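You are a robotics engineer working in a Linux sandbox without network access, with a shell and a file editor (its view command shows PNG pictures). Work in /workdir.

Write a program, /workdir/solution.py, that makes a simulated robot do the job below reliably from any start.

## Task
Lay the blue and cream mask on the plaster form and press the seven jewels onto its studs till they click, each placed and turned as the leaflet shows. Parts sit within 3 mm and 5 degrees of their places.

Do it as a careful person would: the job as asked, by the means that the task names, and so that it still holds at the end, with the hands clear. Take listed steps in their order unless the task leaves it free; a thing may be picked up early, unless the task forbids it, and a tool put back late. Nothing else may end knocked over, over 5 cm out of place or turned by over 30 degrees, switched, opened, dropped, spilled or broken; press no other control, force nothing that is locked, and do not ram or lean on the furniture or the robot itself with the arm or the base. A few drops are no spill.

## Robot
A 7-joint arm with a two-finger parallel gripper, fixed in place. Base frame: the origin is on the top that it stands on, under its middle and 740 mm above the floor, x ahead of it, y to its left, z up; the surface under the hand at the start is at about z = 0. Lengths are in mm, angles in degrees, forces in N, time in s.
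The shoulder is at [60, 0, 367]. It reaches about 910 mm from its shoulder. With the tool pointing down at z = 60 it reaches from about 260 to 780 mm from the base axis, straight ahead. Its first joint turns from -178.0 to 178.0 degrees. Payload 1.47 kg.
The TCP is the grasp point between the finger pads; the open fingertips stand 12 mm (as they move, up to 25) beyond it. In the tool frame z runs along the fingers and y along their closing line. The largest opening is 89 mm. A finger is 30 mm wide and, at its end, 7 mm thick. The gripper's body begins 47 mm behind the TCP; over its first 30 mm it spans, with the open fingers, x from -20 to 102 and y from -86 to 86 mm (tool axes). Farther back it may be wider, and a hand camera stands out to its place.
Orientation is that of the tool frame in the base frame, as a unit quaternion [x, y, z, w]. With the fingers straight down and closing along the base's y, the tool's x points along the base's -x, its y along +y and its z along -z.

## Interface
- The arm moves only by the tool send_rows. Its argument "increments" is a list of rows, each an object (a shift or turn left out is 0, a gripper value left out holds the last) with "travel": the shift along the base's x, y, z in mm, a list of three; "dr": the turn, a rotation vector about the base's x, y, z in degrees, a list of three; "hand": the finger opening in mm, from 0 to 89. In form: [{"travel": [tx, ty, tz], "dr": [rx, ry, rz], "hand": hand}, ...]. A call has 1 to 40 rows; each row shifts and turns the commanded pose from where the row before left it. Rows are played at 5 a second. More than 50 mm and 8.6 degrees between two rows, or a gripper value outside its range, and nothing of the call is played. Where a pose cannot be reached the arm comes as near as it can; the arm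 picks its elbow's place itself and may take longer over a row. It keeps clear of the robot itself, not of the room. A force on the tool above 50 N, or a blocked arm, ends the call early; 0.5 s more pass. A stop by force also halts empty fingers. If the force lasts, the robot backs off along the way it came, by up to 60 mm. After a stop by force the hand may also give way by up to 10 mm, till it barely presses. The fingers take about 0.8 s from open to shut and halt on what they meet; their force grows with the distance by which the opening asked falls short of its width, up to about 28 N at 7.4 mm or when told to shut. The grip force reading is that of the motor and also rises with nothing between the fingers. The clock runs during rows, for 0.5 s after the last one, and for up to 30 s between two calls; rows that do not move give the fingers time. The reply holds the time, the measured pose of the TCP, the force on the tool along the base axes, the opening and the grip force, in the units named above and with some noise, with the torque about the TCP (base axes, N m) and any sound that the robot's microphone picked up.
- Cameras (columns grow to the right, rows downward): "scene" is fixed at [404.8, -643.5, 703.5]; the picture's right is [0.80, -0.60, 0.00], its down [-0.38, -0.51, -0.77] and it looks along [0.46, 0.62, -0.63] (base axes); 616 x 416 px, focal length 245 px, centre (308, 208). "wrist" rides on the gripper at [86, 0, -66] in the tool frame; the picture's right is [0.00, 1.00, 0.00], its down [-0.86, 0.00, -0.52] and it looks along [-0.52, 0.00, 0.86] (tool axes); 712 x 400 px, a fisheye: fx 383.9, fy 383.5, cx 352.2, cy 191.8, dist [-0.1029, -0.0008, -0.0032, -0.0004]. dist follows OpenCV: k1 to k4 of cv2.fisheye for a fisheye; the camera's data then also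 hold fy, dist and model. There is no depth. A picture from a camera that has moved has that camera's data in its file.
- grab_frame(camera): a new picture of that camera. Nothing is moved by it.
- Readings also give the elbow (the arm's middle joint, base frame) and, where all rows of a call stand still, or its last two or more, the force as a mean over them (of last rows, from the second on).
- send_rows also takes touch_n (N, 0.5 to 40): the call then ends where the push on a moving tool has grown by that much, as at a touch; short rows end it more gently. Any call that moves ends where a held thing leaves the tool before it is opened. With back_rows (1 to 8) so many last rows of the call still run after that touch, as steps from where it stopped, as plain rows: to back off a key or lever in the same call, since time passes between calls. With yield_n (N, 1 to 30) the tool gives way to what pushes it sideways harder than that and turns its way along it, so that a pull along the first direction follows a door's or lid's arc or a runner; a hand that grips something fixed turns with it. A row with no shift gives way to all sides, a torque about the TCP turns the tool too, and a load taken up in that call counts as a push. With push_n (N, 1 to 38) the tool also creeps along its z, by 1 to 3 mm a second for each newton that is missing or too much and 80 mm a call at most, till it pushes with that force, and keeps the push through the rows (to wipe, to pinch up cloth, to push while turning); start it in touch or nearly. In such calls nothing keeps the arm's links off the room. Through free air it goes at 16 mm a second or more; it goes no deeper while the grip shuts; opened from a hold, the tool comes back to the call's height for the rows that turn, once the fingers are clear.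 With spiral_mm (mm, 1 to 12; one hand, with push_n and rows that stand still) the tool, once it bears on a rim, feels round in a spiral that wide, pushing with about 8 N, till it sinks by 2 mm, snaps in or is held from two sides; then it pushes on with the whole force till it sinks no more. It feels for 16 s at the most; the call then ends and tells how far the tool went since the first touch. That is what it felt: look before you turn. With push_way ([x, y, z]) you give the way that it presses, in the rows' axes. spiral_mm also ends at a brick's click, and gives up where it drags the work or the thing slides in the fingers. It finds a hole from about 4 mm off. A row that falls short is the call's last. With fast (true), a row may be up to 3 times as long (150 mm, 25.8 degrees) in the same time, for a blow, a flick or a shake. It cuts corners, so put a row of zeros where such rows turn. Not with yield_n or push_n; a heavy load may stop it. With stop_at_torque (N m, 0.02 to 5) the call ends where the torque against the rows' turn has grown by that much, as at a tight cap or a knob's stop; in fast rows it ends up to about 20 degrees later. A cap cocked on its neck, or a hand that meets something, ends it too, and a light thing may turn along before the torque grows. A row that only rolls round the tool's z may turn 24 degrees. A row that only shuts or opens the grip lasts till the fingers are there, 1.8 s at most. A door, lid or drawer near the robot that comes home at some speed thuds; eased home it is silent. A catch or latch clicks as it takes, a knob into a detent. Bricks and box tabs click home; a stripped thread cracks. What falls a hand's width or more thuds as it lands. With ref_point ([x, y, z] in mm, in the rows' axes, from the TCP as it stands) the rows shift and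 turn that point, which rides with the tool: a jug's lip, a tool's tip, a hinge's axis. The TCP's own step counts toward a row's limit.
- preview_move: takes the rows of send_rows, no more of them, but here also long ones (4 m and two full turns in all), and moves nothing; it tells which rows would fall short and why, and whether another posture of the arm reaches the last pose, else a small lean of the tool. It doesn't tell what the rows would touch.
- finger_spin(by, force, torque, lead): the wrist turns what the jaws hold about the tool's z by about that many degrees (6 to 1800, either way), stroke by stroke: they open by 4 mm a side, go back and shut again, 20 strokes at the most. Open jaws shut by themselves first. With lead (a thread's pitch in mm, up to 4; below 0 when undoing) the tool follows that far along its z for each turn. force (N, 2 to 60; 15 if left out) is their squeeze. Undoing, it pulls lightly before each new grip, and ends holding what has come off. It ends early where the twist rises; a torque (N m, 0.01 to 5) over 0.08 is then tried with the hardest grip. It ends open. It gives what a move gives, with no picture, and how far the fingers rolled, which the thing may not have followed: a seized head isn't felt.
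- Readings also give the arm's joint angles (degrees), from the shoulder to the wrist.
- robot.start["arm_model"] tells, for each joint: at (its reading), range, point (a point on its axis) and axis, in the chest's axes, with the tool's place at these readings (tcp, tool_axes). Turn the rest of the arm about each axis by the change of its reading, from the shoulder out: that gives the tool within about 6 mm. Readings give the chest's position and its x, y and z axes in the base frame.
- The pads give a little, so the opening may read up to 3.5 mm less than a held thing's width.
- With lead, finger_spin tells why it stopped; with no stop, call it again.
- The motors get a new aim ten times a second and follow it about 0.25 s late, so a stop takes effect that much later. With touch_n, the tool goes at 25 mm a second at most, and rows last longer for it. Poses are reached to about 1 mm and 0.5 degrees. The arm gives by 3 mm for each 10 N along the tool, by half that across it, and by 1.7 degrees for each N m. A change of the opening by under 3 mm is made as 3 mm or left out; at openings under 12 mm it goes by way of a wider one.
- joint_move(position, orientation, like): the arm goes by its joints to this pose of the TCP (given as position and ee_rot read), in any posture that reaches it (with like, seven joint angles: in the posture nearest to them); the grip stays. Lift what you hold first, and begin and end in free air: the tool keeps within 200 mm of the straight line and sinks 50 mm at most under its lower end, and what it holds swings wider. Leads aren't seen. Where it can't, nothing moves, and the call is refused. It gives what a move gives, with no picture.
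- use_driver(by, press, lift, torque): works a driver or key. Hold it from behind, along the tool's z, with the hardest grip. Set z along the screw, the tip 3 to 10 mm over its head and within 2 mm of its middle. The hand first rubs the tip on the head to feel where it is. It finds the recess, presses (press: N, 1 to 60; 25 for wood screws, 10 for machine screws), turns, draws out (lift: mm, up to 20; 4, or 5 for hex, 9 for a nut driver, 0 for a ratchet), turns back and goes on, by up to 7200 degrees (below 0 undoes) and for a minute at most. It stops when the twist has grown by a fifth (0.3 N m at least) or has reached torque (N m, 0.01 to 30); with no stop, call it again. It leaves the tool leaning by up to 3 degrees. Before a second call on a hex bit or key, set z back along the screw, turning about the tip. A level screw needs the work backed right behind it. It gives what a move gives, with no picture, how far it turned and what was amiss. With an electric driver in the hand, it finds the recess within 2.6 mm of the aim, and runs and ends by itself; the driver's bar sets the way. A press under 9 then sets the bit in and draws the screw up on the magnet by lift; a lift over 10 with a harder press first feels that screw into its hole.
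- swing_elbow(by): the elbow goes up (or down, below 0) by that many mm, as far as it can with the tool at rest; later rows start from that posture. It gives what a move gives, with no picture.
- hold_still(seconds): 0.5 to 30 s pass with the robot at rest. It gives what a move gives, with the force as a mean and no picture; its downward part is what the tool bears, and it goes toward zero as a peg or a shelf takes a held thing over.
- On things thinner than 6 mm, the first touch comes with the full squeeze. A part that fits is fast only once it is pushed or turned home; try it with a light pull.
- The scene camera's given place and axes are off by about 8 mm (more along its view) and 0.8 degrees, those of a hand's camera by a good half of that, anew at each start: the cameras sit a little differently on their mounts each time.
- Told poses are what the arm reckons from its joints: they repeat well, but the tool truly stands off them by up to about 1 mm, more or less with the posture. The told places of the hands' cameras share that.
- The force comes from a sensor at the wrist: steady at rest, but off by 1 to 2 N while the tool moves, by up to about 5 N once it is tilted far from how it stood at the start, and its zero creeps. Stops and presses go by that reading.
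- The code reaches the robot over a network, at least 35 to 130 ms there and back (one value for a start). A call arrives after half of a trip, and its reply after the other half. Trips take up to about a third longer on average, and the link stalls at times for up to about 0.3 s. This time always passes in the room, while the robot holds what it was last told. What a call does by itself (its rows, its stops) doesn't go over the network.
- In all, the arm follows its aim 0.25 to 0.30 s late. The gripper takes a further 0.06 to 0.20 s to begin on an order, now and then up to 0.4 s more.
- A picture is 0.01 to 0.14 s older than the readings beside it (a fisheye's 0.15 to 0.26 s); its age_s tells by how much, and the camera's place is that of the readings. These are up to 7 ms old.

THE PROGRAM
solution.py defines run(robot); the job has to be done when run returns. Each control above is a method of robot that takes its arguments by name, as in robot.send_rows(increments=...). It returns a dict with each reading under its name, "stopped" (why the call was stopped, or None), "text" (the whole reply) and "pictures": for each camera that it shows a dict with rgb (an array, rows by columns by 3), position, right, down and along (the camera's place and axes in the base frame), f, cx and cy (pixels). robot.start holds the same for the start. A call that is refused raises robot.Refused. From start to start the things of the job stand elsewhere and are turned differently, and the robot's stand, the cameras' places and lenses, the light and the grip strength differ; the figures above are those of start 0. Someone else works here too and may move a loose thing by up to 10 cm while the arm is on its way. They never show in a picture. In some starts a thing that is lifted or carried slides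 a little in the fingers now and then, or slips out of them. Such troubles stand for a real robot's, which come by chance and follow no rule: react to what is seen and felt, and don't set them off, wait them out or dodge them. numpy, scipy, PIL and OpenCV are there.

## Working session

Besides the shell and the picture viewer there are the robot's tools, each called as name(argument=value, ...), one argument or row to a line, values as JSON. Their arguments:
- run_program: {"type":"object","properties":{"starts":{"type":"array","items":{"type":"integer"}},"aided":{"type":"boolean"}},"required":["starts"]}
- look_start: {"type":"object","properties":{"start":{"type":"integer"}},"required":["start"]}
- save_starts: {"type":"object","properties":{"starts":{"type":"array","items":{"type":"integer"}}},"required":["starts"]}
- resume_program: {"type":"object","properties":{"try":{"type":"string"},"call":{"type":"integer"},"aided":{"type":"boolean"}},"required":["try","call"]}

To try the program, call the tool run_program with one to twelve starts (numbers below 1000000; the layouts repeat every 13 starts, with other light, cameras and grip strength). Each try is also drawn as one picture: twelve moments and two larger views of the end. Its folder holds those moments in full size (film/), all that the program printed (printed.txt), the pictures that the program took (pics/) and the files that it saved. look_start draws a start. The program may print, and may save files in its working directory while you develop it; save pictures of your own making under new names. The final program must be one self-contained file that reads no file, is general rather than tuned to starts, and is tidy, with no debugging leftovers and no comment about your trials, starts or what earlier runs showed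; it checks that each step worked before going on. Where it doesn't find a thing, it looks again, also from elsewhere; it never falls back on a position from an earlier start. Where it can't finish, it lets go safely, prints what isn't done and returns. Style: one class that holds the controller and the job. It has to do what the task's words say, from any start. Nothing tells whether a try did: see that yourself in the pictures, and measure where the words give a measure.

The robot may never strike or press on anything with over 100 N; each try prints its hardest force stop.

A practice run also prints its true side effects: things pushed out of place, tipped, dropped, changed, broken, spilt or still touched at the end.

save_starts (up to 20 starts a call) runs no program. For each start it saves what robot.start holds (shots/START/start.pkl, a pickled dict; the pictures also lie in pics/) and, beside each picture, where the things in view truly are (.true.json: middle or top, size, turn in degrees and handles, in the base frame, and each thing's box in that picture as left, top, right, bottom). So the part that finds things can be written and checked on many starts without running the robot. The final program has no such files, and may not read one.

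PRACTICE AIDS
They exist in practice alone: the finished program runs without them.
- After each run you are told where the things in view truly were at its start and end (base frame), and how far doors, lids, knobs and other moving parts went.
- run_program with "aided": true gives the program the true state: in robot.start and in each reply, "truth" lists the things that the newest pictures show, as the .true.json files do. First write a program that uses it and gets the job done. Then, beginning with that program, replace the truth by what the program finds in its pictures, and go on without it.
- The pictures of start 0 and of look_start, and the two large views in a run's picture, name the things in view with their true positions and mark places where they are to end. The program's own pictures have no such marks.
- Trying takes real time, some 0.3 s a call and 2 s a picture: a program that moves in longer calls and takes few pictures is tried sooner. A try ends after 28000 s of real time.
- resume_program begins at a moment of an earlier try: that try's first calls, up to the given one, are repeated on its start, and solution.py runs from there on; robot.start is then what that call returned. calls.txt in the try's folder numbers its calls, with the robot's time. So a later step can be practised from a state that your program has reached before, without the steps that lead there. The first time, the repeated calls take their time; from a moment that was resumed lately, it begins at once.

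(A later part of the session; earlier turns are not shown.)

run_program(
  starts=[2002,2003,2004,2005,2006,2007,2008,2009,2010,2011,2012,2013],
)

```text
start 2002: the program ran to its end; ended at 922 s after 578 calls; force stops 0; side effects: none; picture: runs/054_start2002/film.png
truly, at the start (base frame, mm): plaster face form middle [249.0, 519.0, 37.0], turned -42.0 degrees; blue and cream mask middle [334.0, 765.0, 32.0], turned 98.0 degrees; red teardrop jewel middle [449.0, 264.0, 7.0], turned -135.0 degrees; green pointed jewel middle [267.0, 299.0, 16.0], turned -166.0 degrees; green pointed jewel middle [231.0, 206.0, 16.0], turned -24.0 degrees; purple round jewel middle [307.0, 315.0, 16.0], turned 1.0 degrees; purple round jewel middle [405.0, 496.0, 16.0], turned -14.0 degrees; orange square jewel middle [167.0, 315.0, 16.0], turned -175.0 degrees; orange square jewel middle [322.0, 149.0, 16.0], turned 106.0 degrees; jewel project board middle [295.0, 540.0, 5.0], turned -90.0 degrees; jewel leaflet middle [571.0, 543.0, 133.0], turned -94.0 degrees
truly, at the end (base frame, mm): plaster face form middle [249.0, 519.0, 37.0], turned -42.0 degrees; blue and cream mask middle [250.0, 521.0, 46.0], turned -42.0 degrees; red teardrop jewel middle [268.0, 540.0, 67.0], turned -41.0 degrees; green pointed jewel middle [291.0, 508.0, 64.0], turned -43.0 degrees; green pointed jewel middle [233.0, 560.0, 64.0], turned 137.0 degrees; purple round jewel middle [318.0, 481.0, 52.0], turned 91.0 degrees; purple round jewel middle [203.0, 583.0, 51.0], turned 60.0 degrees; orange square jewel middle [188.0, 533.0, 61.0], turned 139.0 degrees; orange square jewel middle [269.0, 461.0, 61.0], turned 138.0 degrees; jewel project board middle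 [295.0, 540.0, 5.0], turned -90.0 degrees; jewel leaflet middle [571.0, 543.0, 133.0], turned -94.0 degrees
Done: the mask is on the form with all seven jewels.

start 2003: the program ran to its end; ended at 993 s after 610 calls; force stops 0; side effects: none; picture: runs/054_start2003/film.png
truly, at the start (base frame, mm): plaster face form middle [425.0, 155.0, 36.0], turned -79.0 degrees; blue and cream mask middle [145.0, 315.0, 32.0], turned -174.0 degrees; red teardrop jewel middle [710.0, 171.0, 16.0], turned 150.0 degrees; green pointed jewel middle [635.0, 229.0, 16.0], turned -34.0 degrees; green pointed jewel middle [722.0, 403.0, 16.0], turned -168.0 degrees; purple round jewel middle [653.0, 406.0, 16.0], turned 177.0 degrees; purple round jewel middle [426.0, 292.0, 16.0], turned -39.0 degrees; orange square jewel middle [712.0, 251.0, 16.0], turned -78.0 degrees; orange square jewel middle [517.0, 268.0, 16.0], turned 127.0 degrees
truly, at the end (base frame, mm): plaster face form middle [425.0, 155.0, 36.0], turned -79.0 degrees; blue and cream mask middle [427.0, 155.0, 46.0], turned -79.0 degrees; red teardrop jewel middle [453.0, 158.0, 67.0], turned -79.0 degrees; green pointed jewel middle [438.0, 195.0, 68.0], turned 102.0 degrees; green pointed jewel middle [452.0, 119.0, 61.0], turned -79.0 degrees; purple round jewel middle [457.0, 82.0, 44.0], turned -113.0 degrees; purple round jewel middle [427.0, 233.0, 58.0], turned 18.0 degrees; orange square jewel middle [386.0, 200.0, 65.0], turned -81.0 degrees; orange square jewel middle [406.0, 95.0, 55.0], turned 101.0 degrees; jewel project board middle [380.0, 289.0, 5.0], turned 2.0 degrees; jewel leaflet middle [333.0, 569.0, 133.0], turned -1.0 degrees
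Done: the mask is on the form with all seven jewels.

start 2004: the program ran to its end; ended at 1364 s after 800 calls; force stops 0; side effects: none; picture: runs/054_start2004/film.png
truly, at the start (base frame, mm): plaster face form middle [418.0, 174.0, 37.0], turned -147.0 degrees; blue and cream mask middle [120.0, 260.0, 32.0], turned 8.0 degrees; red teardrop jewel middle [653.0, 366.0, 16.0], turned -45.0 degrees; green pointed jewel middle [773.0, 270.0, 13.0], turned 18.0 degrees; green pointed jewel middle [568.0, 217.0, 16.0], turned -37.0 degrees; purple round jewel middle [697.0, 190.0, 16.0], turned -170.0 degrees; purple round jewel middle [582.0, 352.0, 16.0], turned -124.0 degrees; orange square jewel middle [731.0, 326.0, 16.0], turned 174.0 degrees; orange square jewel middle [633.0, 458.0, 8.0], turned 99.0 degrees; jewel leaflet middle [454.0, 575.0, 133.0], turned 2.0 degrees; jewel project board middle [366.0, 288.0, 5.0], turned 2.0 degrees
truly, at the end (base frame, mm): plaster face form middle [419.0, 174.0, 37.0], turned -147.0 degrees; blue and cream mask middle [420.0, 173.0, 46.0], turned -147.0 degrees; red teardrop jewel middle [434.0, 151.0, 67.0], turned -146.0 degrees; green pointed jewel middle [462.0, 179.0, 64.0], turned 34.0 degrees; green pointed jewel middle [397.0, 136.0, 64.0], turned 31.0 degrees; purple round jewel middle [363.0, 118.0, 51.0], turned -154.0 degrees; purple round jewel middle [493.0, 202.0, 51.0], turned -119.0 degrees; orange square jewel middle [357.0, 170.0, 61.0], turned 123.0 degrees; orange square jewel middle [448.0, 229.0, 61.0], turned 123.0 degrees; jewel project board middle [366.0, 288.0, 5.0], turned 2.0 degrees; jewel leaflet middle [454.0, 575.0, 133.0], turned 2.0 degrees
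Done: the mask is on the form with all seven jewels.

start 2005: the program ran to its end; ended at 1012 s after 611 calls; force stops 0; side effects: none; picture: runs/054_start2005/film.png
truly, at the start (base frame, mm): plaster face form middle [596.0, -157.0, 37.0], turned -85.0 degrees; blue and cream mask middle [820.0, -333.0, 32.0], turned -23.0 degrees; red teardrop jewel middle [287.0, -305.0, 16.0], turned 122.0 degrees; green pointed jewel middle [497.0, -242.0, 16.0], turned 6.0 degrees; green pointed jewel middle [359.0, -243.0, 16.0], turned 61.0 degrees; purple round jewel middle [467.0, -172.0, 16.0], turned -20.0 degrees; purple round jewel middle [370.0, -381.0, 16.0], turned -9.0 degrees; orange square jewel middle [208.0, -303.0, 16.0], turned -112.0 degrees; orange square jewel middle [260.0, -381.0, 16.0], turned -56.0 degrees
truly, at the end (base frame, mm): plaster face form middle [596.0, -159.0, 37.0], turned -85.0 degrees; blue and cream mask middle [598.0, -158.0, 46.0], turned -85.0 degrees; red teardrop jewel middle [625.0, -156.0, 67.0], turned -85.0 degrees; green pointed jewel middle [620.0, -196.0, 64.0], turned -85.0 degrees; green pointed jewel middle [613.0, -118.0, 64.0], turned 96.0 degrees; purple round jewel middle [607.0, -80.0, 51.0], turned -78.0 degrees; purple round jewel middle [620.0, -234.0, 51.0], turned -49.0 degrees; orange square jewel middle [562.0, -107.0, 61.0], turned -85.0 degrees; orange square jewel middle [571.0, -215.0, 61.0], turned 4.0 degrees; jewel project board middle [576.0, -284.0, 5.0], turned -177.0 degrees; jewel leaflet middle [538.0, -566.0, 133.0], turned -178.0 degrees
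Done: the mask is on the form with all seven jewels.

start 2006: the program ran to its end; ended at 1035 s after 661 calls; force stops 0; side effects: none; picture: runs/054_start2006/film.png
truly, at the start (base frame, mm): plaster face form middle [310.0, 259.0, 37.0], turned 0.0 degrees; blue and cream mask middle [81.0, 368.0, 32.0], turned -176.0 degrees; red teardrop jewel middle [603.0, 357.0, 16.0], turned 110.0 degrees; green pointed jewel middle [447.0, 269.0, 16.0], turned -94.0 degrees; green pointed jewel middle [414.0, 177.0, 16.0], turned 2.0 degrees; purple round jewel middle [265.0, 134.0, 7.0], turned -59.0 degrees; purple round jewel middle [503.0, 400.0, 16.0], turned -127.0 degrees; orange square jewel middle [678.0, 303.0, 16.0], turned -128.0 degrees; orange square jewel middle [511.0, 204.0, 16.0], turned 104.0 degrees
truly, at the end (base frame, mm): plaster face form middle [310.0, 259.0, 37.0], turned 0.0 degrees; blue and cream mask middle [310.0, 261.0, 46.0], turned 0.0 degrees; red teardrop jewel middle [310.0, 287.0, 67.0], turned 0.0 degrees; green pointed jewel middle [349.0, 279.0, 64.0], turned 179.0 degrees; green pointed jewel middle [271.0, 279.0, 64.0], turned 0.0 degrees; purple round jewel middle [233.0, 276.0, 51.0], turned 169.0 degrees; purple round jewel middle [387.0, 276.0, 51.0], turned -172.0 degrees; orange square jewel middle [364.0, 229.0, 61.0], turned -90.0 degrees; orange square jewel middle [256.0, 229.0, 61.0], turned 180.0 degrees; jewel project board middle [310.0, 295.0, 5.0], turned 0.0 degrees; jewel leaflet middle [216.0, 575.0, 133.0], turned 3.0 degrees
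Done: the mask is on the form with all seven jewels.

start 2007: the program ran to its end; ended at 1143 s after 697 calls; force stops 1, the hardest at 50 N; side effects: none; picture: runs/054_start2007/film.png
truly, at the start (base frame, mm): plaster face form middle [302.0, 231.0, 37.0], turned -77.0 degrees; blue and cream mask middle [14.0, 276.0, 32.0], turned 6.0 degrees; red teardrop jewel middle [666.0, 295.0, 13.0], turned 111.0 degrees; green pointed jewel middle [187.0, 185.0, 16.0], turned 144.0 degrees; green pointed jewel middle [435.0, 159.0, 13.0], turned 59.0 degrees; purple round jewel middle [554.0, 258.0, 16.0], turned -50.0 degrees; purple round jewel middle [402.0, 288.0, 16.0], turned 36.0 degrees; orange square jewel middle [506.0, 350.0, 16.0], turned -145.0 degrees; orange square jewel middle [589.0, 361.0, 16.0], turned -106.0 degrees; jewel leaflet middle [269.0, 581.0, 133.0], turned 0.0 degrees; jewel project board middle [260.0, 295.0, 5.0], turned 0.0 degrees
truly, at the end (base frame, mm): plaster face form middle [302.0, 232.0, 37.0], turned -77.0 degrees; blue and cream mask middle [304.0, 232.0, 46.0], turned -77.0 degrees; red teardrop jewel middle [330.0, 238.0, 67.0], turned -77.0 degrees; green pointed jewel middle [312.0, 274.0, 64.0], turned -77.0 degrees; green pointed jewel middle [331.0, 198.0, 64.0], turned 102.0 degrees; purple round jewel middle [301.0, 310.0, 51.0], turned 22.0 degrees; purple round jewel middle [336.0, 161.0, 51.0], turned 106.0 degrees; orange square jewel middle [260.0, 277.0, 61.0], turned -167.0 degrees; orange square jewel middle [285.0, 172.0, 61.0], turned -167.0 degrees; jewel project board middle [260.0, 295.0, 5.0], turned 0.0 degrees; jewel leaflet middle [269.0, 581.0, 133.0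], turned 0.0 degrees
Done: the mask is on the form with all seven jewels.

start 2008: the program ran to its end; ended at 902 s after 539 calls; force stops 0; side effects: none; picture: runs/054_start2008/film.png
truly, at the start (base frame, mm): plaster face form middle [229.0, -336.0, 37.0], turned -46.0 degrees; blue and cream mask middle [256.0, -73.0, 32.0], turned -82.0 degrees; red teardrop jewel middle [192.0, -626.0, 16.0], turned 51.0 degrees; green pointed jewel middle [336.0, -637.0, 16.0], turned -77.0 degrees; green pointed jewel middle [238.0, -692.0, 16.0], turned -104.0 degrees; purple round jewel middle [191.0, -711.0, 16.0], turned 52.0 degrees; purple round jewel middle [363.0, -391.0, 16.0], turned 72.0 degrees; orange square jewel middle [395.0, -630.0, 16.0], turned -48.0 degrees; orange square jewel middle [294.0, -608.0, 16.0], turned -33.0 degrees; jewel project board middle [285.0, -319.0, 5.0], turned -88.0 degrees
truly, at the end (base frame, mm): plaster face form middle [229.0, -337.0, 37.0], turned -46.0 degrees; blue and cream mask middle [231.0, -335.0, 46.0], turned -46.0 degrees; red teardrop jewel middle [249.0, -317.0, 67.0], turned -46.0 degrees; green pointed jewel middle [216.0, -295.0, 64.0], turned -45.0 degrees; green pointed jewel middle [271.0, -351.0, 64.0], turned -45.0 degrees; purple round jewel middle [295.0, -380.0, 52.0], turned -36.0 degrees; purple round jewel middle [188.0, -270.0, 51.0], turned 71.0 degrees; orange square jewel middle [245.0, -396.0, 61.0], turned -136.0 degrees; orange square jewel middle [170.0, -319.0, 61.0], turned -135.0 degrees; jewel project board middle [285.0, -319.0, 5.0], turned -88.0 degrees; jewel leaflet middle [578.0, -424.0, 133.0], turned -88.0 degrees
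Done: the mask is on the form with all seven jewels.

start 2009: the program ran to its end; ended at 1093 s after 639 calls; force stops 0; side effects: none; picture: runs/054_start2009/film.png
truly, at the start (base frame, mm): plaster face form middle [566.0, 194.0, 37.0], turned -135.0 degrees; blue and cream mask middle [788.0, 313.0, 32.0], turned -122.0 degrees; red teardrop jewel middle [391.0, -142.0, 16.0], turned -121.0 degrees; green pointed jewel middle [492.0, 240.0, 16.0], turned -128.0 degrees; green pointed jewel middle [415.0, -105.0, 16.0], turned -2.0 degrees; purple round jewel middle [370.0, 10.0, 16.0], turned -98.0 degrees; purple round jewel middle [618.0, 57.0, 16.0], turned 42.0 degrees; orange square jewel middle [433.0, -39.0, 16.0], turned 167.0 degrees; orange square jewel middle [378.0, 166.0, 7.0], turned -24.0 degrees; jewel leaflet middle [725.0, -73.0, 133.0], turned -140.0 degrees
truly, at the end (base frame, mm): plaster face form middle [566.0, 195.0, 37.0], turned -135.0 degrees; blue and cream mask middle [568.0, 193.0, 46.0], turned -135.0 degrees; red teardrop jewel middle [586.0, 175.0, 67.0], turned -134.0 degrees; green pointed jewel middle [608.0, 208.0, 64.0], turned -136.0 degrees; green pointed jewel middle [553.0, 153.0, 64.0], turned 45.0 degrees; purple round jewel middle [633.0, 237.0, 51.0], turned -56.0 degrees; purple round jewel middle [524.0, 128.0, 51.0], turned 83.0 degrees; orange square jewel middle [583.0, 254.0, 61.0], turned 135.0 degrees; orange square jewel middle [507.0, 178.0, 61.0], turned -44.0 degrees; jewel project board middle [592.0, 169.0, 5.0], turned -135.0 degrees; jewel leaflet middle [725.0, -73.0, 133.0], turned -140.0 degrees
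Done: the mask is on the form with all seven jewels.

start 2010: the program ran to its end; ended at 1292 s after 787 calls; force stops 0; side effects: none; picture: runs/054_start2010/film.png
truly, at the start (base frame, mm): plaster face form middle [429.0, -44.0, 37.0], turned 121.0 degrees; blue and cream mask middle [267.0, 103.0, 32.0], turned -37.0 degrees; red teardrop jewel middle [713.0, -304.0, 16.0], turned -141.0 degrees; green pointed jewel middle [593.0, -401.0, 8.0], turned 109.0 degrees; green pointed jewel middle [759.0, -125.0, 8.0], turned -64.0 degrees; purple round jewel middle [402.0, -187.0, 11.0], turned 8.0 degrees; purple round jewel middle [565.0, -141.0, 16.0], turned 22.0 degrees; orange square jewel middle [635.0, -231.0, 16.0], turned -97.0 degrees; orange square jewel middle [518.0, -329.0, 8.0], turned 18.0 degrees; jewel project board middle [460.0, -51.0, 5.0], turned -43.0 degrees; jewel leaflet middle [705.0, 96.0, 133.0], turned -43.0 degrees
truly, at the end (base frame, mm): plaster face form middle [429.0, -44.0, 37.0], turned 121.0 degrees; blue and cream mask middle [427.0, -45.0, 46.0], turned 121.0 degrees; red teardrop jewel middle [405.0, -59.0, 67.0], turned 121.0 degrees; green pointed jewel middle [392.0, -21.0, 64.0], turned 120.0 degrees; green pointed jewel middle [432.0, -88.0, 64.0], turned -59.0 degrees; purple round jewel middle [455.0, -119.0, 51.0], turned -91.0 degrees; purple round jewel middle [375.0, 13.0, 52.0], turned -22.0 degrees; orange square jewel middle [427.0, 17.0, 61.0], turned -60.0 degrees; orange square jewel middle [483.0, -75.0, 61.0], turned -149.0 degrees; jewel project board middle [460.0, -51.0, 5.0], turned -43.0 degrees; jewel leaflet middle [705.0, 96.0, 133.0], turned -43.0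 degrees
Done: the mask is on the form with all seven jewels.

start 2011: the program ran to its end; ended at 802 s after 513 calls; force stops 0; side effects: none; picture: runs/054_start2011/film.png
truly, at the start (base frame, mm): plaster face form middle [610.0, 261.0, 37.0], turned 143.0 degrees; blue and cream mask middle [765.0, 386.0, 32.0], turned -129.0 degrees; red teardrop jewel middle [425.0, 194.0, 16.0], turned 160.0 degrees; green pointed jewel middle [441.0, -98.0, 16.0], turned 62.0 degrees; green pointed jewel middle [400.0, 129.0, 16.0], turned -160.0 degrees; purple round jewel middle [332.0, 58.0, 16.0], turned -38.0 degrees; purple round jewel middle [584.0, 41.0, 16.0], turned 151.0 degrees; orange square jewel middle [428.0, -55.0, 16.0], turned -14.0 degrees; orange square jewel middle [313.0, -71.0, 16.0], turned -40.0 degrees; jewel project board middle [606.0, 197.0, 5.0], turned -135.0 degrees
truly, at the end (base frame, mm): plaster face form middle [610.0, 261.0, 37.0], turned 143.0 degrees; blue and cream mask middle [609.0, 259.0, 46.0], turned 143.0 degrees; red teardrop jewel middle [593.0, 238.0, 67.0], turned 142.0 degrees; green pointed jewel middle [567.0, 268.0, 64.0], turned -37.0 degrees; green pointed jewel middle [629.0, 221.0, 64.0], turned 142.0 degrees; purple round jewel middle [662.0, 200.0, 51.0], turned -88.0 degrees; purple round jewel middle [539.0, 294.0, 52.0], turned 110.0 degrees; orange square jewel middle [586.0, 317.0, 61.0], turned 53.0 degrees; orange square jewel middle [672.0, 252.0, 61.0], turned 53.0 degrees; jewel project board middle [606.0, 197.0, 5.0], turned -135.0 degrees; jewel leaflet middle [726.0, -42.0, 133.0], turned -137.0 degrees
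Done: the mask is on the form with all seven jewels.

start 2012: the program ran to its end; ended at 1127 s after 685 calls; force stops 0; side effects: none; picture: runs/054_start2012/film.png
truly, at the start (base frame, mm): plaster face form middle [260.0, 259.0, 37.0], turned 0.0 degrees; blue and cream mask middle [14.0, 276.0, 32.0], turned 6.0 degrees; red teardrop jewel middle [657.0, 280.0, 16.0], turned -75.0 degrees; green pointed jewel middle [223.0, 139.0, 7.0], turned -27.0 degrees; green pointed jewel middle [582.0, 344.0, 16.0], turned -142.0 degrees; purple round jewel middle [392.0, 156.0, 11.0], turned -78.0 degrees; purple round jewel middle [420.0, 411.0, 16.0], turned 167.0 degrees; orange square jewel middle [514.0, 157.0, 11.0], turned -122.0 degrees; orange square jewel middle [406.0, 195.0, 16.0], turned -26.0 degrees; jewel project board middle [260.0, 295.0, 5.0], turned 0.0 degrees; jewel leaflet middle [224.0, 572.0, 133.0], turned 2.0 degrees
truly, at the end (base frame, mm): plaster face form middle [261.0, 259.0, 37.0], turned 0.0 degrees; blue and cream mask middle [261.0, 261.0, 46.0], turned 0.0 degrees; red teardrop jewel middle [261.0, 287.0, 67.0], turned -1.0 degrees; green pointed jewel middle [222.0, 279.0, 64.0], turned 0.0 degrees; green pointed jewel middle [300.0, 279.0, 64.0], turned -180.0 degrees; purple round jewel middle [184.0, 276.0, 51.0], turned -166.0 degrees; purple round jewel middle [338.0, 276.0, 51.0], turned 127.0 degrees; orange square jewel middle [206.0, 229.0, 61.0], turned -91.0 degrees; orange square jewel middle [314.0, 229.0, 61.0], turned -1.0 degrees; jewel project board middle [260.0, 295.0, 5.0], turned 0.0 degrees; jewel leaflet middle [224.0, 572.0, 133.0], turned 2.0 degrees
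Done: the mask is on the form with all seven jewels.

start 2013: the program ran to its end; ended at 1024 s after 619 calls; force stops 0; side effects: none; picture: runs/054_start2013/film.png
truly, at the start (base frame, mm): plaster face form middle [370.0, 264.0, 37.0], turned 0.0 degrees; blue and cream mask middle [119.0, 356.0, 32.0], turned -14.0 degrees; red teardrop jewel middle [646.0, 410.0, 16.0], turned 11.0 degrees; green pointed jewel middle [753.0, 225.0, 16.0], turned -102.0 degrees; green pointed jewel middle [404.0, 174.0, 16.0], turned 137.0 degrees; purple round jewel middle [346.0, 161.0, 11.0], turned 26.0 degrees; purple round jewel middle [450.0, 412.0, 16.0], turned 76.0 degrees; orange square jewel middle [634.0, 171.0, 16.0], turned -129.0 degrees; orange square jewel middle [601.0, 402.0, 16.0], turned 23.0 degrees; jewel leaflet middle [401.0, 562.0, 133.0], turned -4.0 degrees; jewel project board middle [371.0, 300.0, 5.0], turned 0.0 degrees
truly, at the end (base frame, mm): plaster face form middle [371.0, 264.0, 37.0], turned 0.0 degrees; blue and cream mask middle [371.0, 266.0, 46.0], turned -1.0 degrees; red teardrop jewel middle [371.0, 292.0, 67.0], turned 0.0 degrees; green pointed jewel middle [332.0, 284.0, 64.0], turned 180.0 degrees; green pointed jewel middle [410.0, 284.0, 64.0], turned -1.0 degrees; purple round jewel middle [294.0, 282.0, 51.0], turned 120.0 degrees; purple round jewel middle [448.0, 280.0, 51.0], turned 46.0 degrees; orange square jewel middle [317.0, 235.0, 61.0], turned -90.0 degrees; orange square jewel middle [425.0, 234.0, 61.0], turned 89.0 degrees; jewel project board middle [371.0, 300.0, 5.0], turned 0.0 degrees; jewel leaflet middle [401.0, 562.0, 133.0], turned -4.0 degrees
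Done: the mask is on the form with all seven jewels.
```

```bash
cd /workdir; ls runs/054_start2007 runs/054_start2007/film; ls runs/054_start2007/pics | wc -l; grep -v -E "^[0-9]+ [0-9.]+ s (send_rows|hold_still|grab_frame|joint_move)$" runs/054_start2007/calls.txt | head -20; cmp <(cat src/p*.py; printf '\n\ndef run(robot):\n    MaskJeweller(robot).run()\n') solution.py && echo same
```

```text
runs/054_start2007:
calls.txt
film
film.png
pics
printed.txt
solution.py

runs/054_start2007/film:
00_0s.png
01_40s.png
02_76s.png
03_112s.png
04_176s.png
05_259s.png
06_398s.png
07_555s.png
08_721s.png
09_844s.png
10_987s.png
11_1143s.png
226
same
```

View /workdir/runs/054_start2007/film.png

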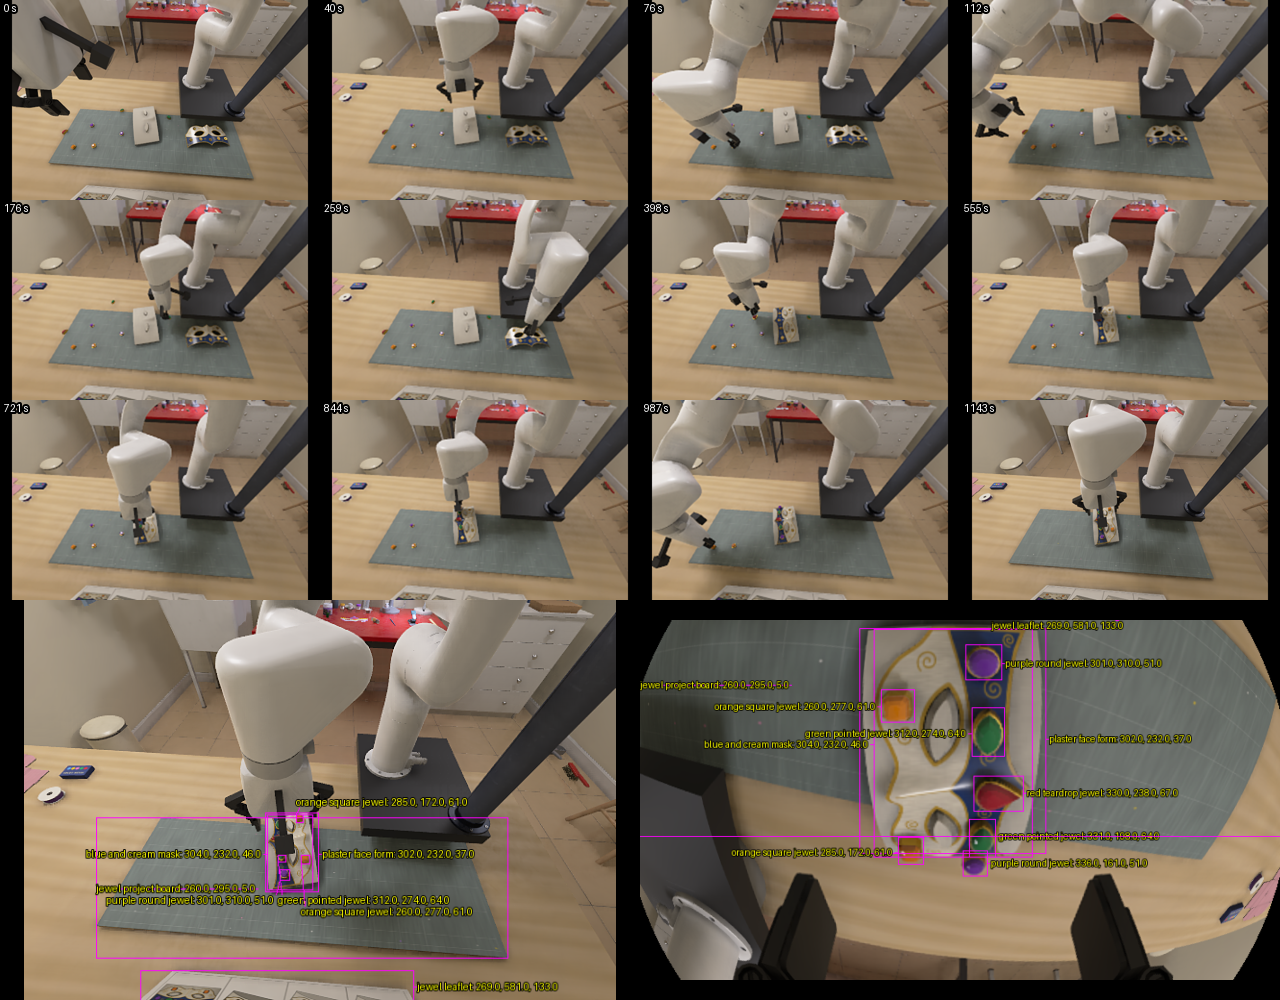

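```bash
cd /workdir && cmp solution.py runs/054_start2007/solution.py && echo same && wc -l solution.py && ls runs/054_start2007 runs | tail -60
```

```text
same
1918 solution.py
044_start22
044_start3
044_start8
045_start101
045_start102
045_start103
045_start104
045_start105
045_start106
045_start107
045_start108
045_start109
045_start110
045_start111
045_start112
046_start102
047_start113
047_start114
047_start115
047_start116
048_start117
048_start118
048_start119
048_start120
048_start121
048_start122
048_start123
048_start124
048_start125
048_start127
049_start119
050_start124
051_start124
051_start127
052_start131
052_start132
052_start133
052_start140
053_start133
053_start146
054_start2002
054_start2003
054_start2004
054_start2005
054_start2006
054_start2007
054_start2008
054_start2009
054_start2010
054_start2011
054_start2012
054_start2013

runs/054_start2007:
calls.txt
film
film.png
pics
printed.txt
solution.py
```

```bash
cd /workdir && ls -la runs/054_start2007 && cat runs/054_start2007/printed.txt && head -30 runs/054_start2007/calls.txt && wc -l runs/054_start2007/calls.txt
```

```text
total 1564
drwxr-xr-x   4 agent agent    4096 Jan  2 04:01 .
drwxr-xr-x 124 agent agent    4096 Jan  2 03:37 ..
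-rw-r--r--   1 agent agent   15333 Jan  1  1970 calls.txt
drwxr-xr-x   2 agent agent    4096 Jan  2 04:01 film
-rw-r--r--   1 agent agent 1449064 Jan  1  1970 film.png
drwxr-xr-x   2 agent agent   12288 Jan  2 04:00 pics
-rw-r--r--   1 agent agent      53 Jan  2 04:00 printed.txt
-rw-r--r--   1 agent agent  103643 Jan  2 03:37 solution.py
Done: the mask is on the form with all seven jewels.
1 5.6 s send_rows
2 6.7 s hold_still
3 6.9 s grab_frame
4 9.4 s send_rows
5 10.5 s hold_still
6 10.6 s grab_frame
7 12.2 s send_rows
8 13.7 s joint_move
9 17.0 s send_rows
10 18.1 s hold_still
11 18.2 s grab_frame
12 25.7 s send_rows
13 26.8 s hold_still
14 26.9 s grab_frame
15 30.6 s send_rows
16 31.8 s hold_still
17 31.9 s grab_frame
18 40.1 s send_rows
19 41.2 s hold_still
20 41.3 s grab_frame
21 44.9 s send_rows
22 46.0 s hold_still
23 46.1 s grab_frame
24 50.4 s send_rows
25 51.5 s hold_still
26 51.6 s grab_frame
27 56.5 s send_rows
28 57.6 s hold_still
29 57.8 s grab_frame
30 61.3 s send_rows
687 runs/054_start2007/calls.txt
```

```bash
cd /workdir && cmp solution.py runs/054_start2007/solution.py && echo same && cat dev/q1.py && cat dev/mk.sh dev/final.sh dev/tr.sh && cat dev/full.py | head -80
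```

```text
same
import pickle, numpy as np, sys
from scipy.spatial.transform import Rotation
np.set_printoptions(suppress=True, precision=2)
for run in sys.argv[1:]:
    L = pickle.load(open(f'runs/{run}/log.pkl','rb'))
    T = L[-1]['truth']
    m = [t for t in T if 'mask' in t['name']][0]
    print(run, m)
    R = Rotation.from_euler('z', m['yaw'], degrees=True).as_matrix()
    for t in T:
        if t['name'].endswith('jewel'): print('  ', t['name'][:6], (np.array(t['centre'])-m['centre'])@R, round((t['yaw']-m['yaw']+180)%360-180,1), t['tilt'], t.get('foot_top_z'))
#!/bin/bash
# usage: mk.sh script [layout]
cd /workdir
cat src/p*.py dev/tools.py > solution.py
if [ -n "$2" ]; then python3 -c "
import json
print('\nTRUTH =',json.load(open('dev/truth.json'))['$2'])" >> solution.py; fi
cat dev/$1.py >> solution.py
python3 -c "import ast;ast.parse(open('solution.py').read())"
#!/bin/bash
cd /workdir
cat src/p*.py > solution.py
cat >> solution.py <<'F'


def run(robot):
    MaskJeweller(robot).run()
F
python3 -c "import ast;ast.parse(open('solution.py').read())"; wc solution.py
#!/bin/bash
# compact summary of traces
cd /workdir
for d in "$@"; do for r in runs/$d*; do echo "== $r"; python3 - $r <<'F'
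import sys,re
out=[]
for l in open(sys.argv[1]+'/trace.txt'):
    l=l.strip()
    n=re.match(r'\[(\d+)',l); n=n.group(1) if n else ''
    if ' press top True' in l: out.append('C'+re.search(r'(\d+):[-\d.]+!',l).group(1))
    elif ' press top' in l: out.append('\n  '+l[:150]+'\n')
    elif ' press seat' in l:
        z=float(re.search(r'3:([-\d.]+)!? ->',l).group(1)); out.append('| s%.1f%s'%(z,'C' if 'True' in l else ''))
    elif ' misfit ' in l and 'NONE' not in l:
        m=re.search(r'(\d): ([\d.]+)/([-\d.]+) (.*)',l); t=re.search(r'{(-?\d+) t(\d+) z(\d+)',l)
        out.append('m%s/%s'%(m.group(3),t.group(1) if t else '?'))
    elif 'let go' in l: out.append('put%s'%re.search(r'\((\d+)',l).group(1))
    elif ' slide ' in l:
        v=float(l.split()[2]); 
        if v>=1.2: out.append('slide%.1f'%v)
    elif 'HEARD' in l: out.append('[%s]%s'%(n,l.split('HEARD')[1]))
    elif 'left the tool' in l and 'play' in l: out.append('[%s]slip'%n)
    elif 'left the tool' in l: pass
    elif 'topple' in l: out.append('topple')
    elif 'feel_for' in l: out.append('feel'+l.split()[-1])
    elif 'tow_mask' in l: out.append('tow')
    elif 'carry_mask' in l: out.append('carry')
    elif 'look_round' in l: out.append('search')
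    elif re.search('FAILED|NONE|stopped|take False|fmt failed',l): out.append('\n  '+re.sub('the force on the tool changed.*','touch',l)[:130]+'\n')
print(' '.join(out)); print('  END', [l for l in open(sys.argv[1]+'/trace.txt') if ' inspect ' in l or 'find_form' in l][-1].split('inspect')[-1].strip()[:130])
F
done; done


_out = open('trace.txt', 'w')
def _say(*a): print(*a, file=_out, flush=True)

def _trace(name, fmt):
    base = getattr(MaskJeweller, name)
    def wrap(s, *a, **k):
        s.tag = name if name in ('study', 'find_mask', 'find_form', 'carry_mask', 'mount_jewel', 'stand_up', 'look_round') else s.tag
        out = base(s, *a, **k)
        try:
            text = fmt(s, out, *a, **k)
            if text is not None: _say('[%d|%d] %s' % (s.calls, len(s.log), name), text)
        except Exception as e: _say(name, 'fmt failed', repr(e))
        return out
    setattr(Dev, name, wrap)

def _p(T): return '%s yaw %.1f tilt %.1f' % (T[:3, 3].round(1), azimuth(T[:3, 0]), tilt_of(T)) if T is not None else None
def _rel(a, b):
    d = inverse(a) @ b
    return '%s %s' % (d[:3, 3].round(1), turn_vector(d[:3, :3]).round(1))
def _true(s, word, at, r=40):
    T = sorted([t for t in s.things if word in t['name'] and np.linalg.norm(t['centre'] - at) < r], key=lambda t: np.linalg.norm(t['centre'] - at))[:1]
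    return ''.join('{%s %s y%.0f t%d}' % (t['name'][:6], np.int32(t['centre']), t['yaw'], t['tilt']) for t in T)
def _keep(name, keep):
    base = getattr(MaskJeweller, name)
    def wrap(s, *a, **k):
        out = base(s, *a, **k); keep(s, out, *a, **k); return out
    setattr(MaskJeweller, name, wrap)
def _fit(s, o, views, pose, edges, reaches, *a, **k):
    if edges is form_edges: s.form_agreement = o[1]
    elif edges is not board_edges: s.agreement = o[1] if reaches != (3, 2) or not s.second else max(s.agreement, o[1])
    if reaches == (3, 2): s.second = not s.second
Dev.second = False; Dev.shares = []; Dev.closed = -1
_keep('fit', _fit)
def _fj(s, o, views, kind, pose, firm=LOOSE, *a):
    s.seen = round(float(o.share), 2), np.round(gap_between(o.pose, pose), 1).tolist()
    if firm[5] == 0.02: s.shares = (s.shares + [o.share])[-7:]
_keep('fit_jewel', _fj)
_keep('grip', lambda s, o, w: setattr(s, 'closed', s.opening) if w < 1 or w == CHEEK_HOLD.shut else None)
def _work(s):
    try: MaskJeweller.work(s)
    except Exception:
        import traceback; _say('FAILED', traceback.format_exc()); print(traceback.format_exc()); raise
Dev.work = _work
_trace('find_form', lambda s, o: _p(s.form) + _true(s, 'form', s.form[:3, 3]))
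_trace('find_mask', lambda s, o, *a: _p(s.mask) + _true(s, 'mask', s.mask[:3, 3]) + ' %.2f' % s.agreement)
_trace('follow_form', lambda s, o, *a: 'rel seat ' + _rel(s.mask_seat(), s.mask))
_trace('identify', lambda s, o, v, m: '%s %s share %.2f views %d' % (o.kind, _p(o.pose), o.share, len(v)) + _true(s, 'jewel', place(o.pose, JEWEL_MIDDLE), 15))
_trace('look_round', lambda s, o, a: (a, len(o)))
_trace('tow_mask', lambda s, o, *a: '%s %s' % (o, _p(s.mask)))
_trace('take', lambda s, o, g, w: '%s want %.1f got %.1f' % (o, w.width, getattr(s, 'closed', -1)))
_trace('take_jewel', lambda s, o, j, g, w: None if o is not None else 'FAILED %s' % (getattr(s, 'seen', None),))
_trace('travel', lambda s, o, g, *a: None if o is not None else 'FAILED %s %s' % (_p(np.reshape(g, (-1, 4, 4))[0]), s.reply['stopped']))
_trace('play', lambda s, o, r, **k: None if o or k.get('touch_n') == 5 and len(r) > 7 else 'stopped: %s' % s.reply['stopped'])
_trace('measure_mask', lambda s, o, v, p, *a: 'NONE %.2f' % s.agreement if o is None else ('moved ' + _rel(p, o) + ' %.2f' % s.agreement if len(v) == 1 else None))
_trace('plan_righting', lambda s, o, j, k: 'NONE' if o is None else '%s tilt %.0f hand %.0f pitch %.0f' % (j.kind, tilt_of(j.pose), 180 - tilt_of(j.pose @ o[0]), np.degrees(np.arctan2(-o[0][2, 0], -o[0][2, 2]))))
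def _before(s, kind, held):
    s.let_go = (round(float(tilt_of(s.tool @ held))), round(float(place(s.tool @ held, jewel_corners(kind))[:, 2].min() - BOARD_TOP), 1), round(float(s.off_board(place(s.tool @ held, JEWEL_MIDDLE))), 1))
    _say('   let go at tilt, fall, off', s.let_go, _p(s.tool @ held), 'hand %.0f' % (180 - tilt_of(s.tool)))
_trace('topple', lambda s, o, j, p: '%s tilt %.0f' % (j.kind, tilt_of(j.pose)))
def _put(s, held):
    s.putting = held
    try: MaskJeweller.put_down(s, held)
    finally: s.putting = None
def _release(s, w):
    if s.putting is not None: _before(s, s.putting.kind, s.putting.pose)
    MaskJeweller.release(s, w)
Dev.putting = None; Dev.put_down = _put; Dev.release = _release
_trace('inspect', lambda s, o: ' '.join(_sits(s, b) for b in s.set) + ' least share %.2f' % min(s.shares + [1]))
def _held(view_index, s, kind):
    l = s.log[view_index]
    T = [t for t in l['truth'] if kind in t['name'] and np.linalg.norm(t['centre'] - l['tool'][:3, 3]) < 90]
    T = sorted(T, key=lambda t: np.linalg.norm(t['centre'] - l['tool'][:3, 3]))[:1]
    return ''.join('%s y%.0f t%d' % (place(inverse(l['tool']), t['centre']).round(1), wrapped(t['yaw'] - azimuth(l['tool'][:3, 0])), t['tilt']) for t in T)
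_trace('slide', lambda s, o, a, b, h: '%.1f' % o + ' %s > %s' % (_held(-2, s, h.kind), _held(-1, s, h.kind)))
_trace('carry_mask', lambda s, o, *a: 'height %.0f form agreement %.2f' % (a[1], getattr(s, 'form_agreement', -1)))
_trace('straighten', lambda s, o: '')

def _press(s, home, forces, *a):
```

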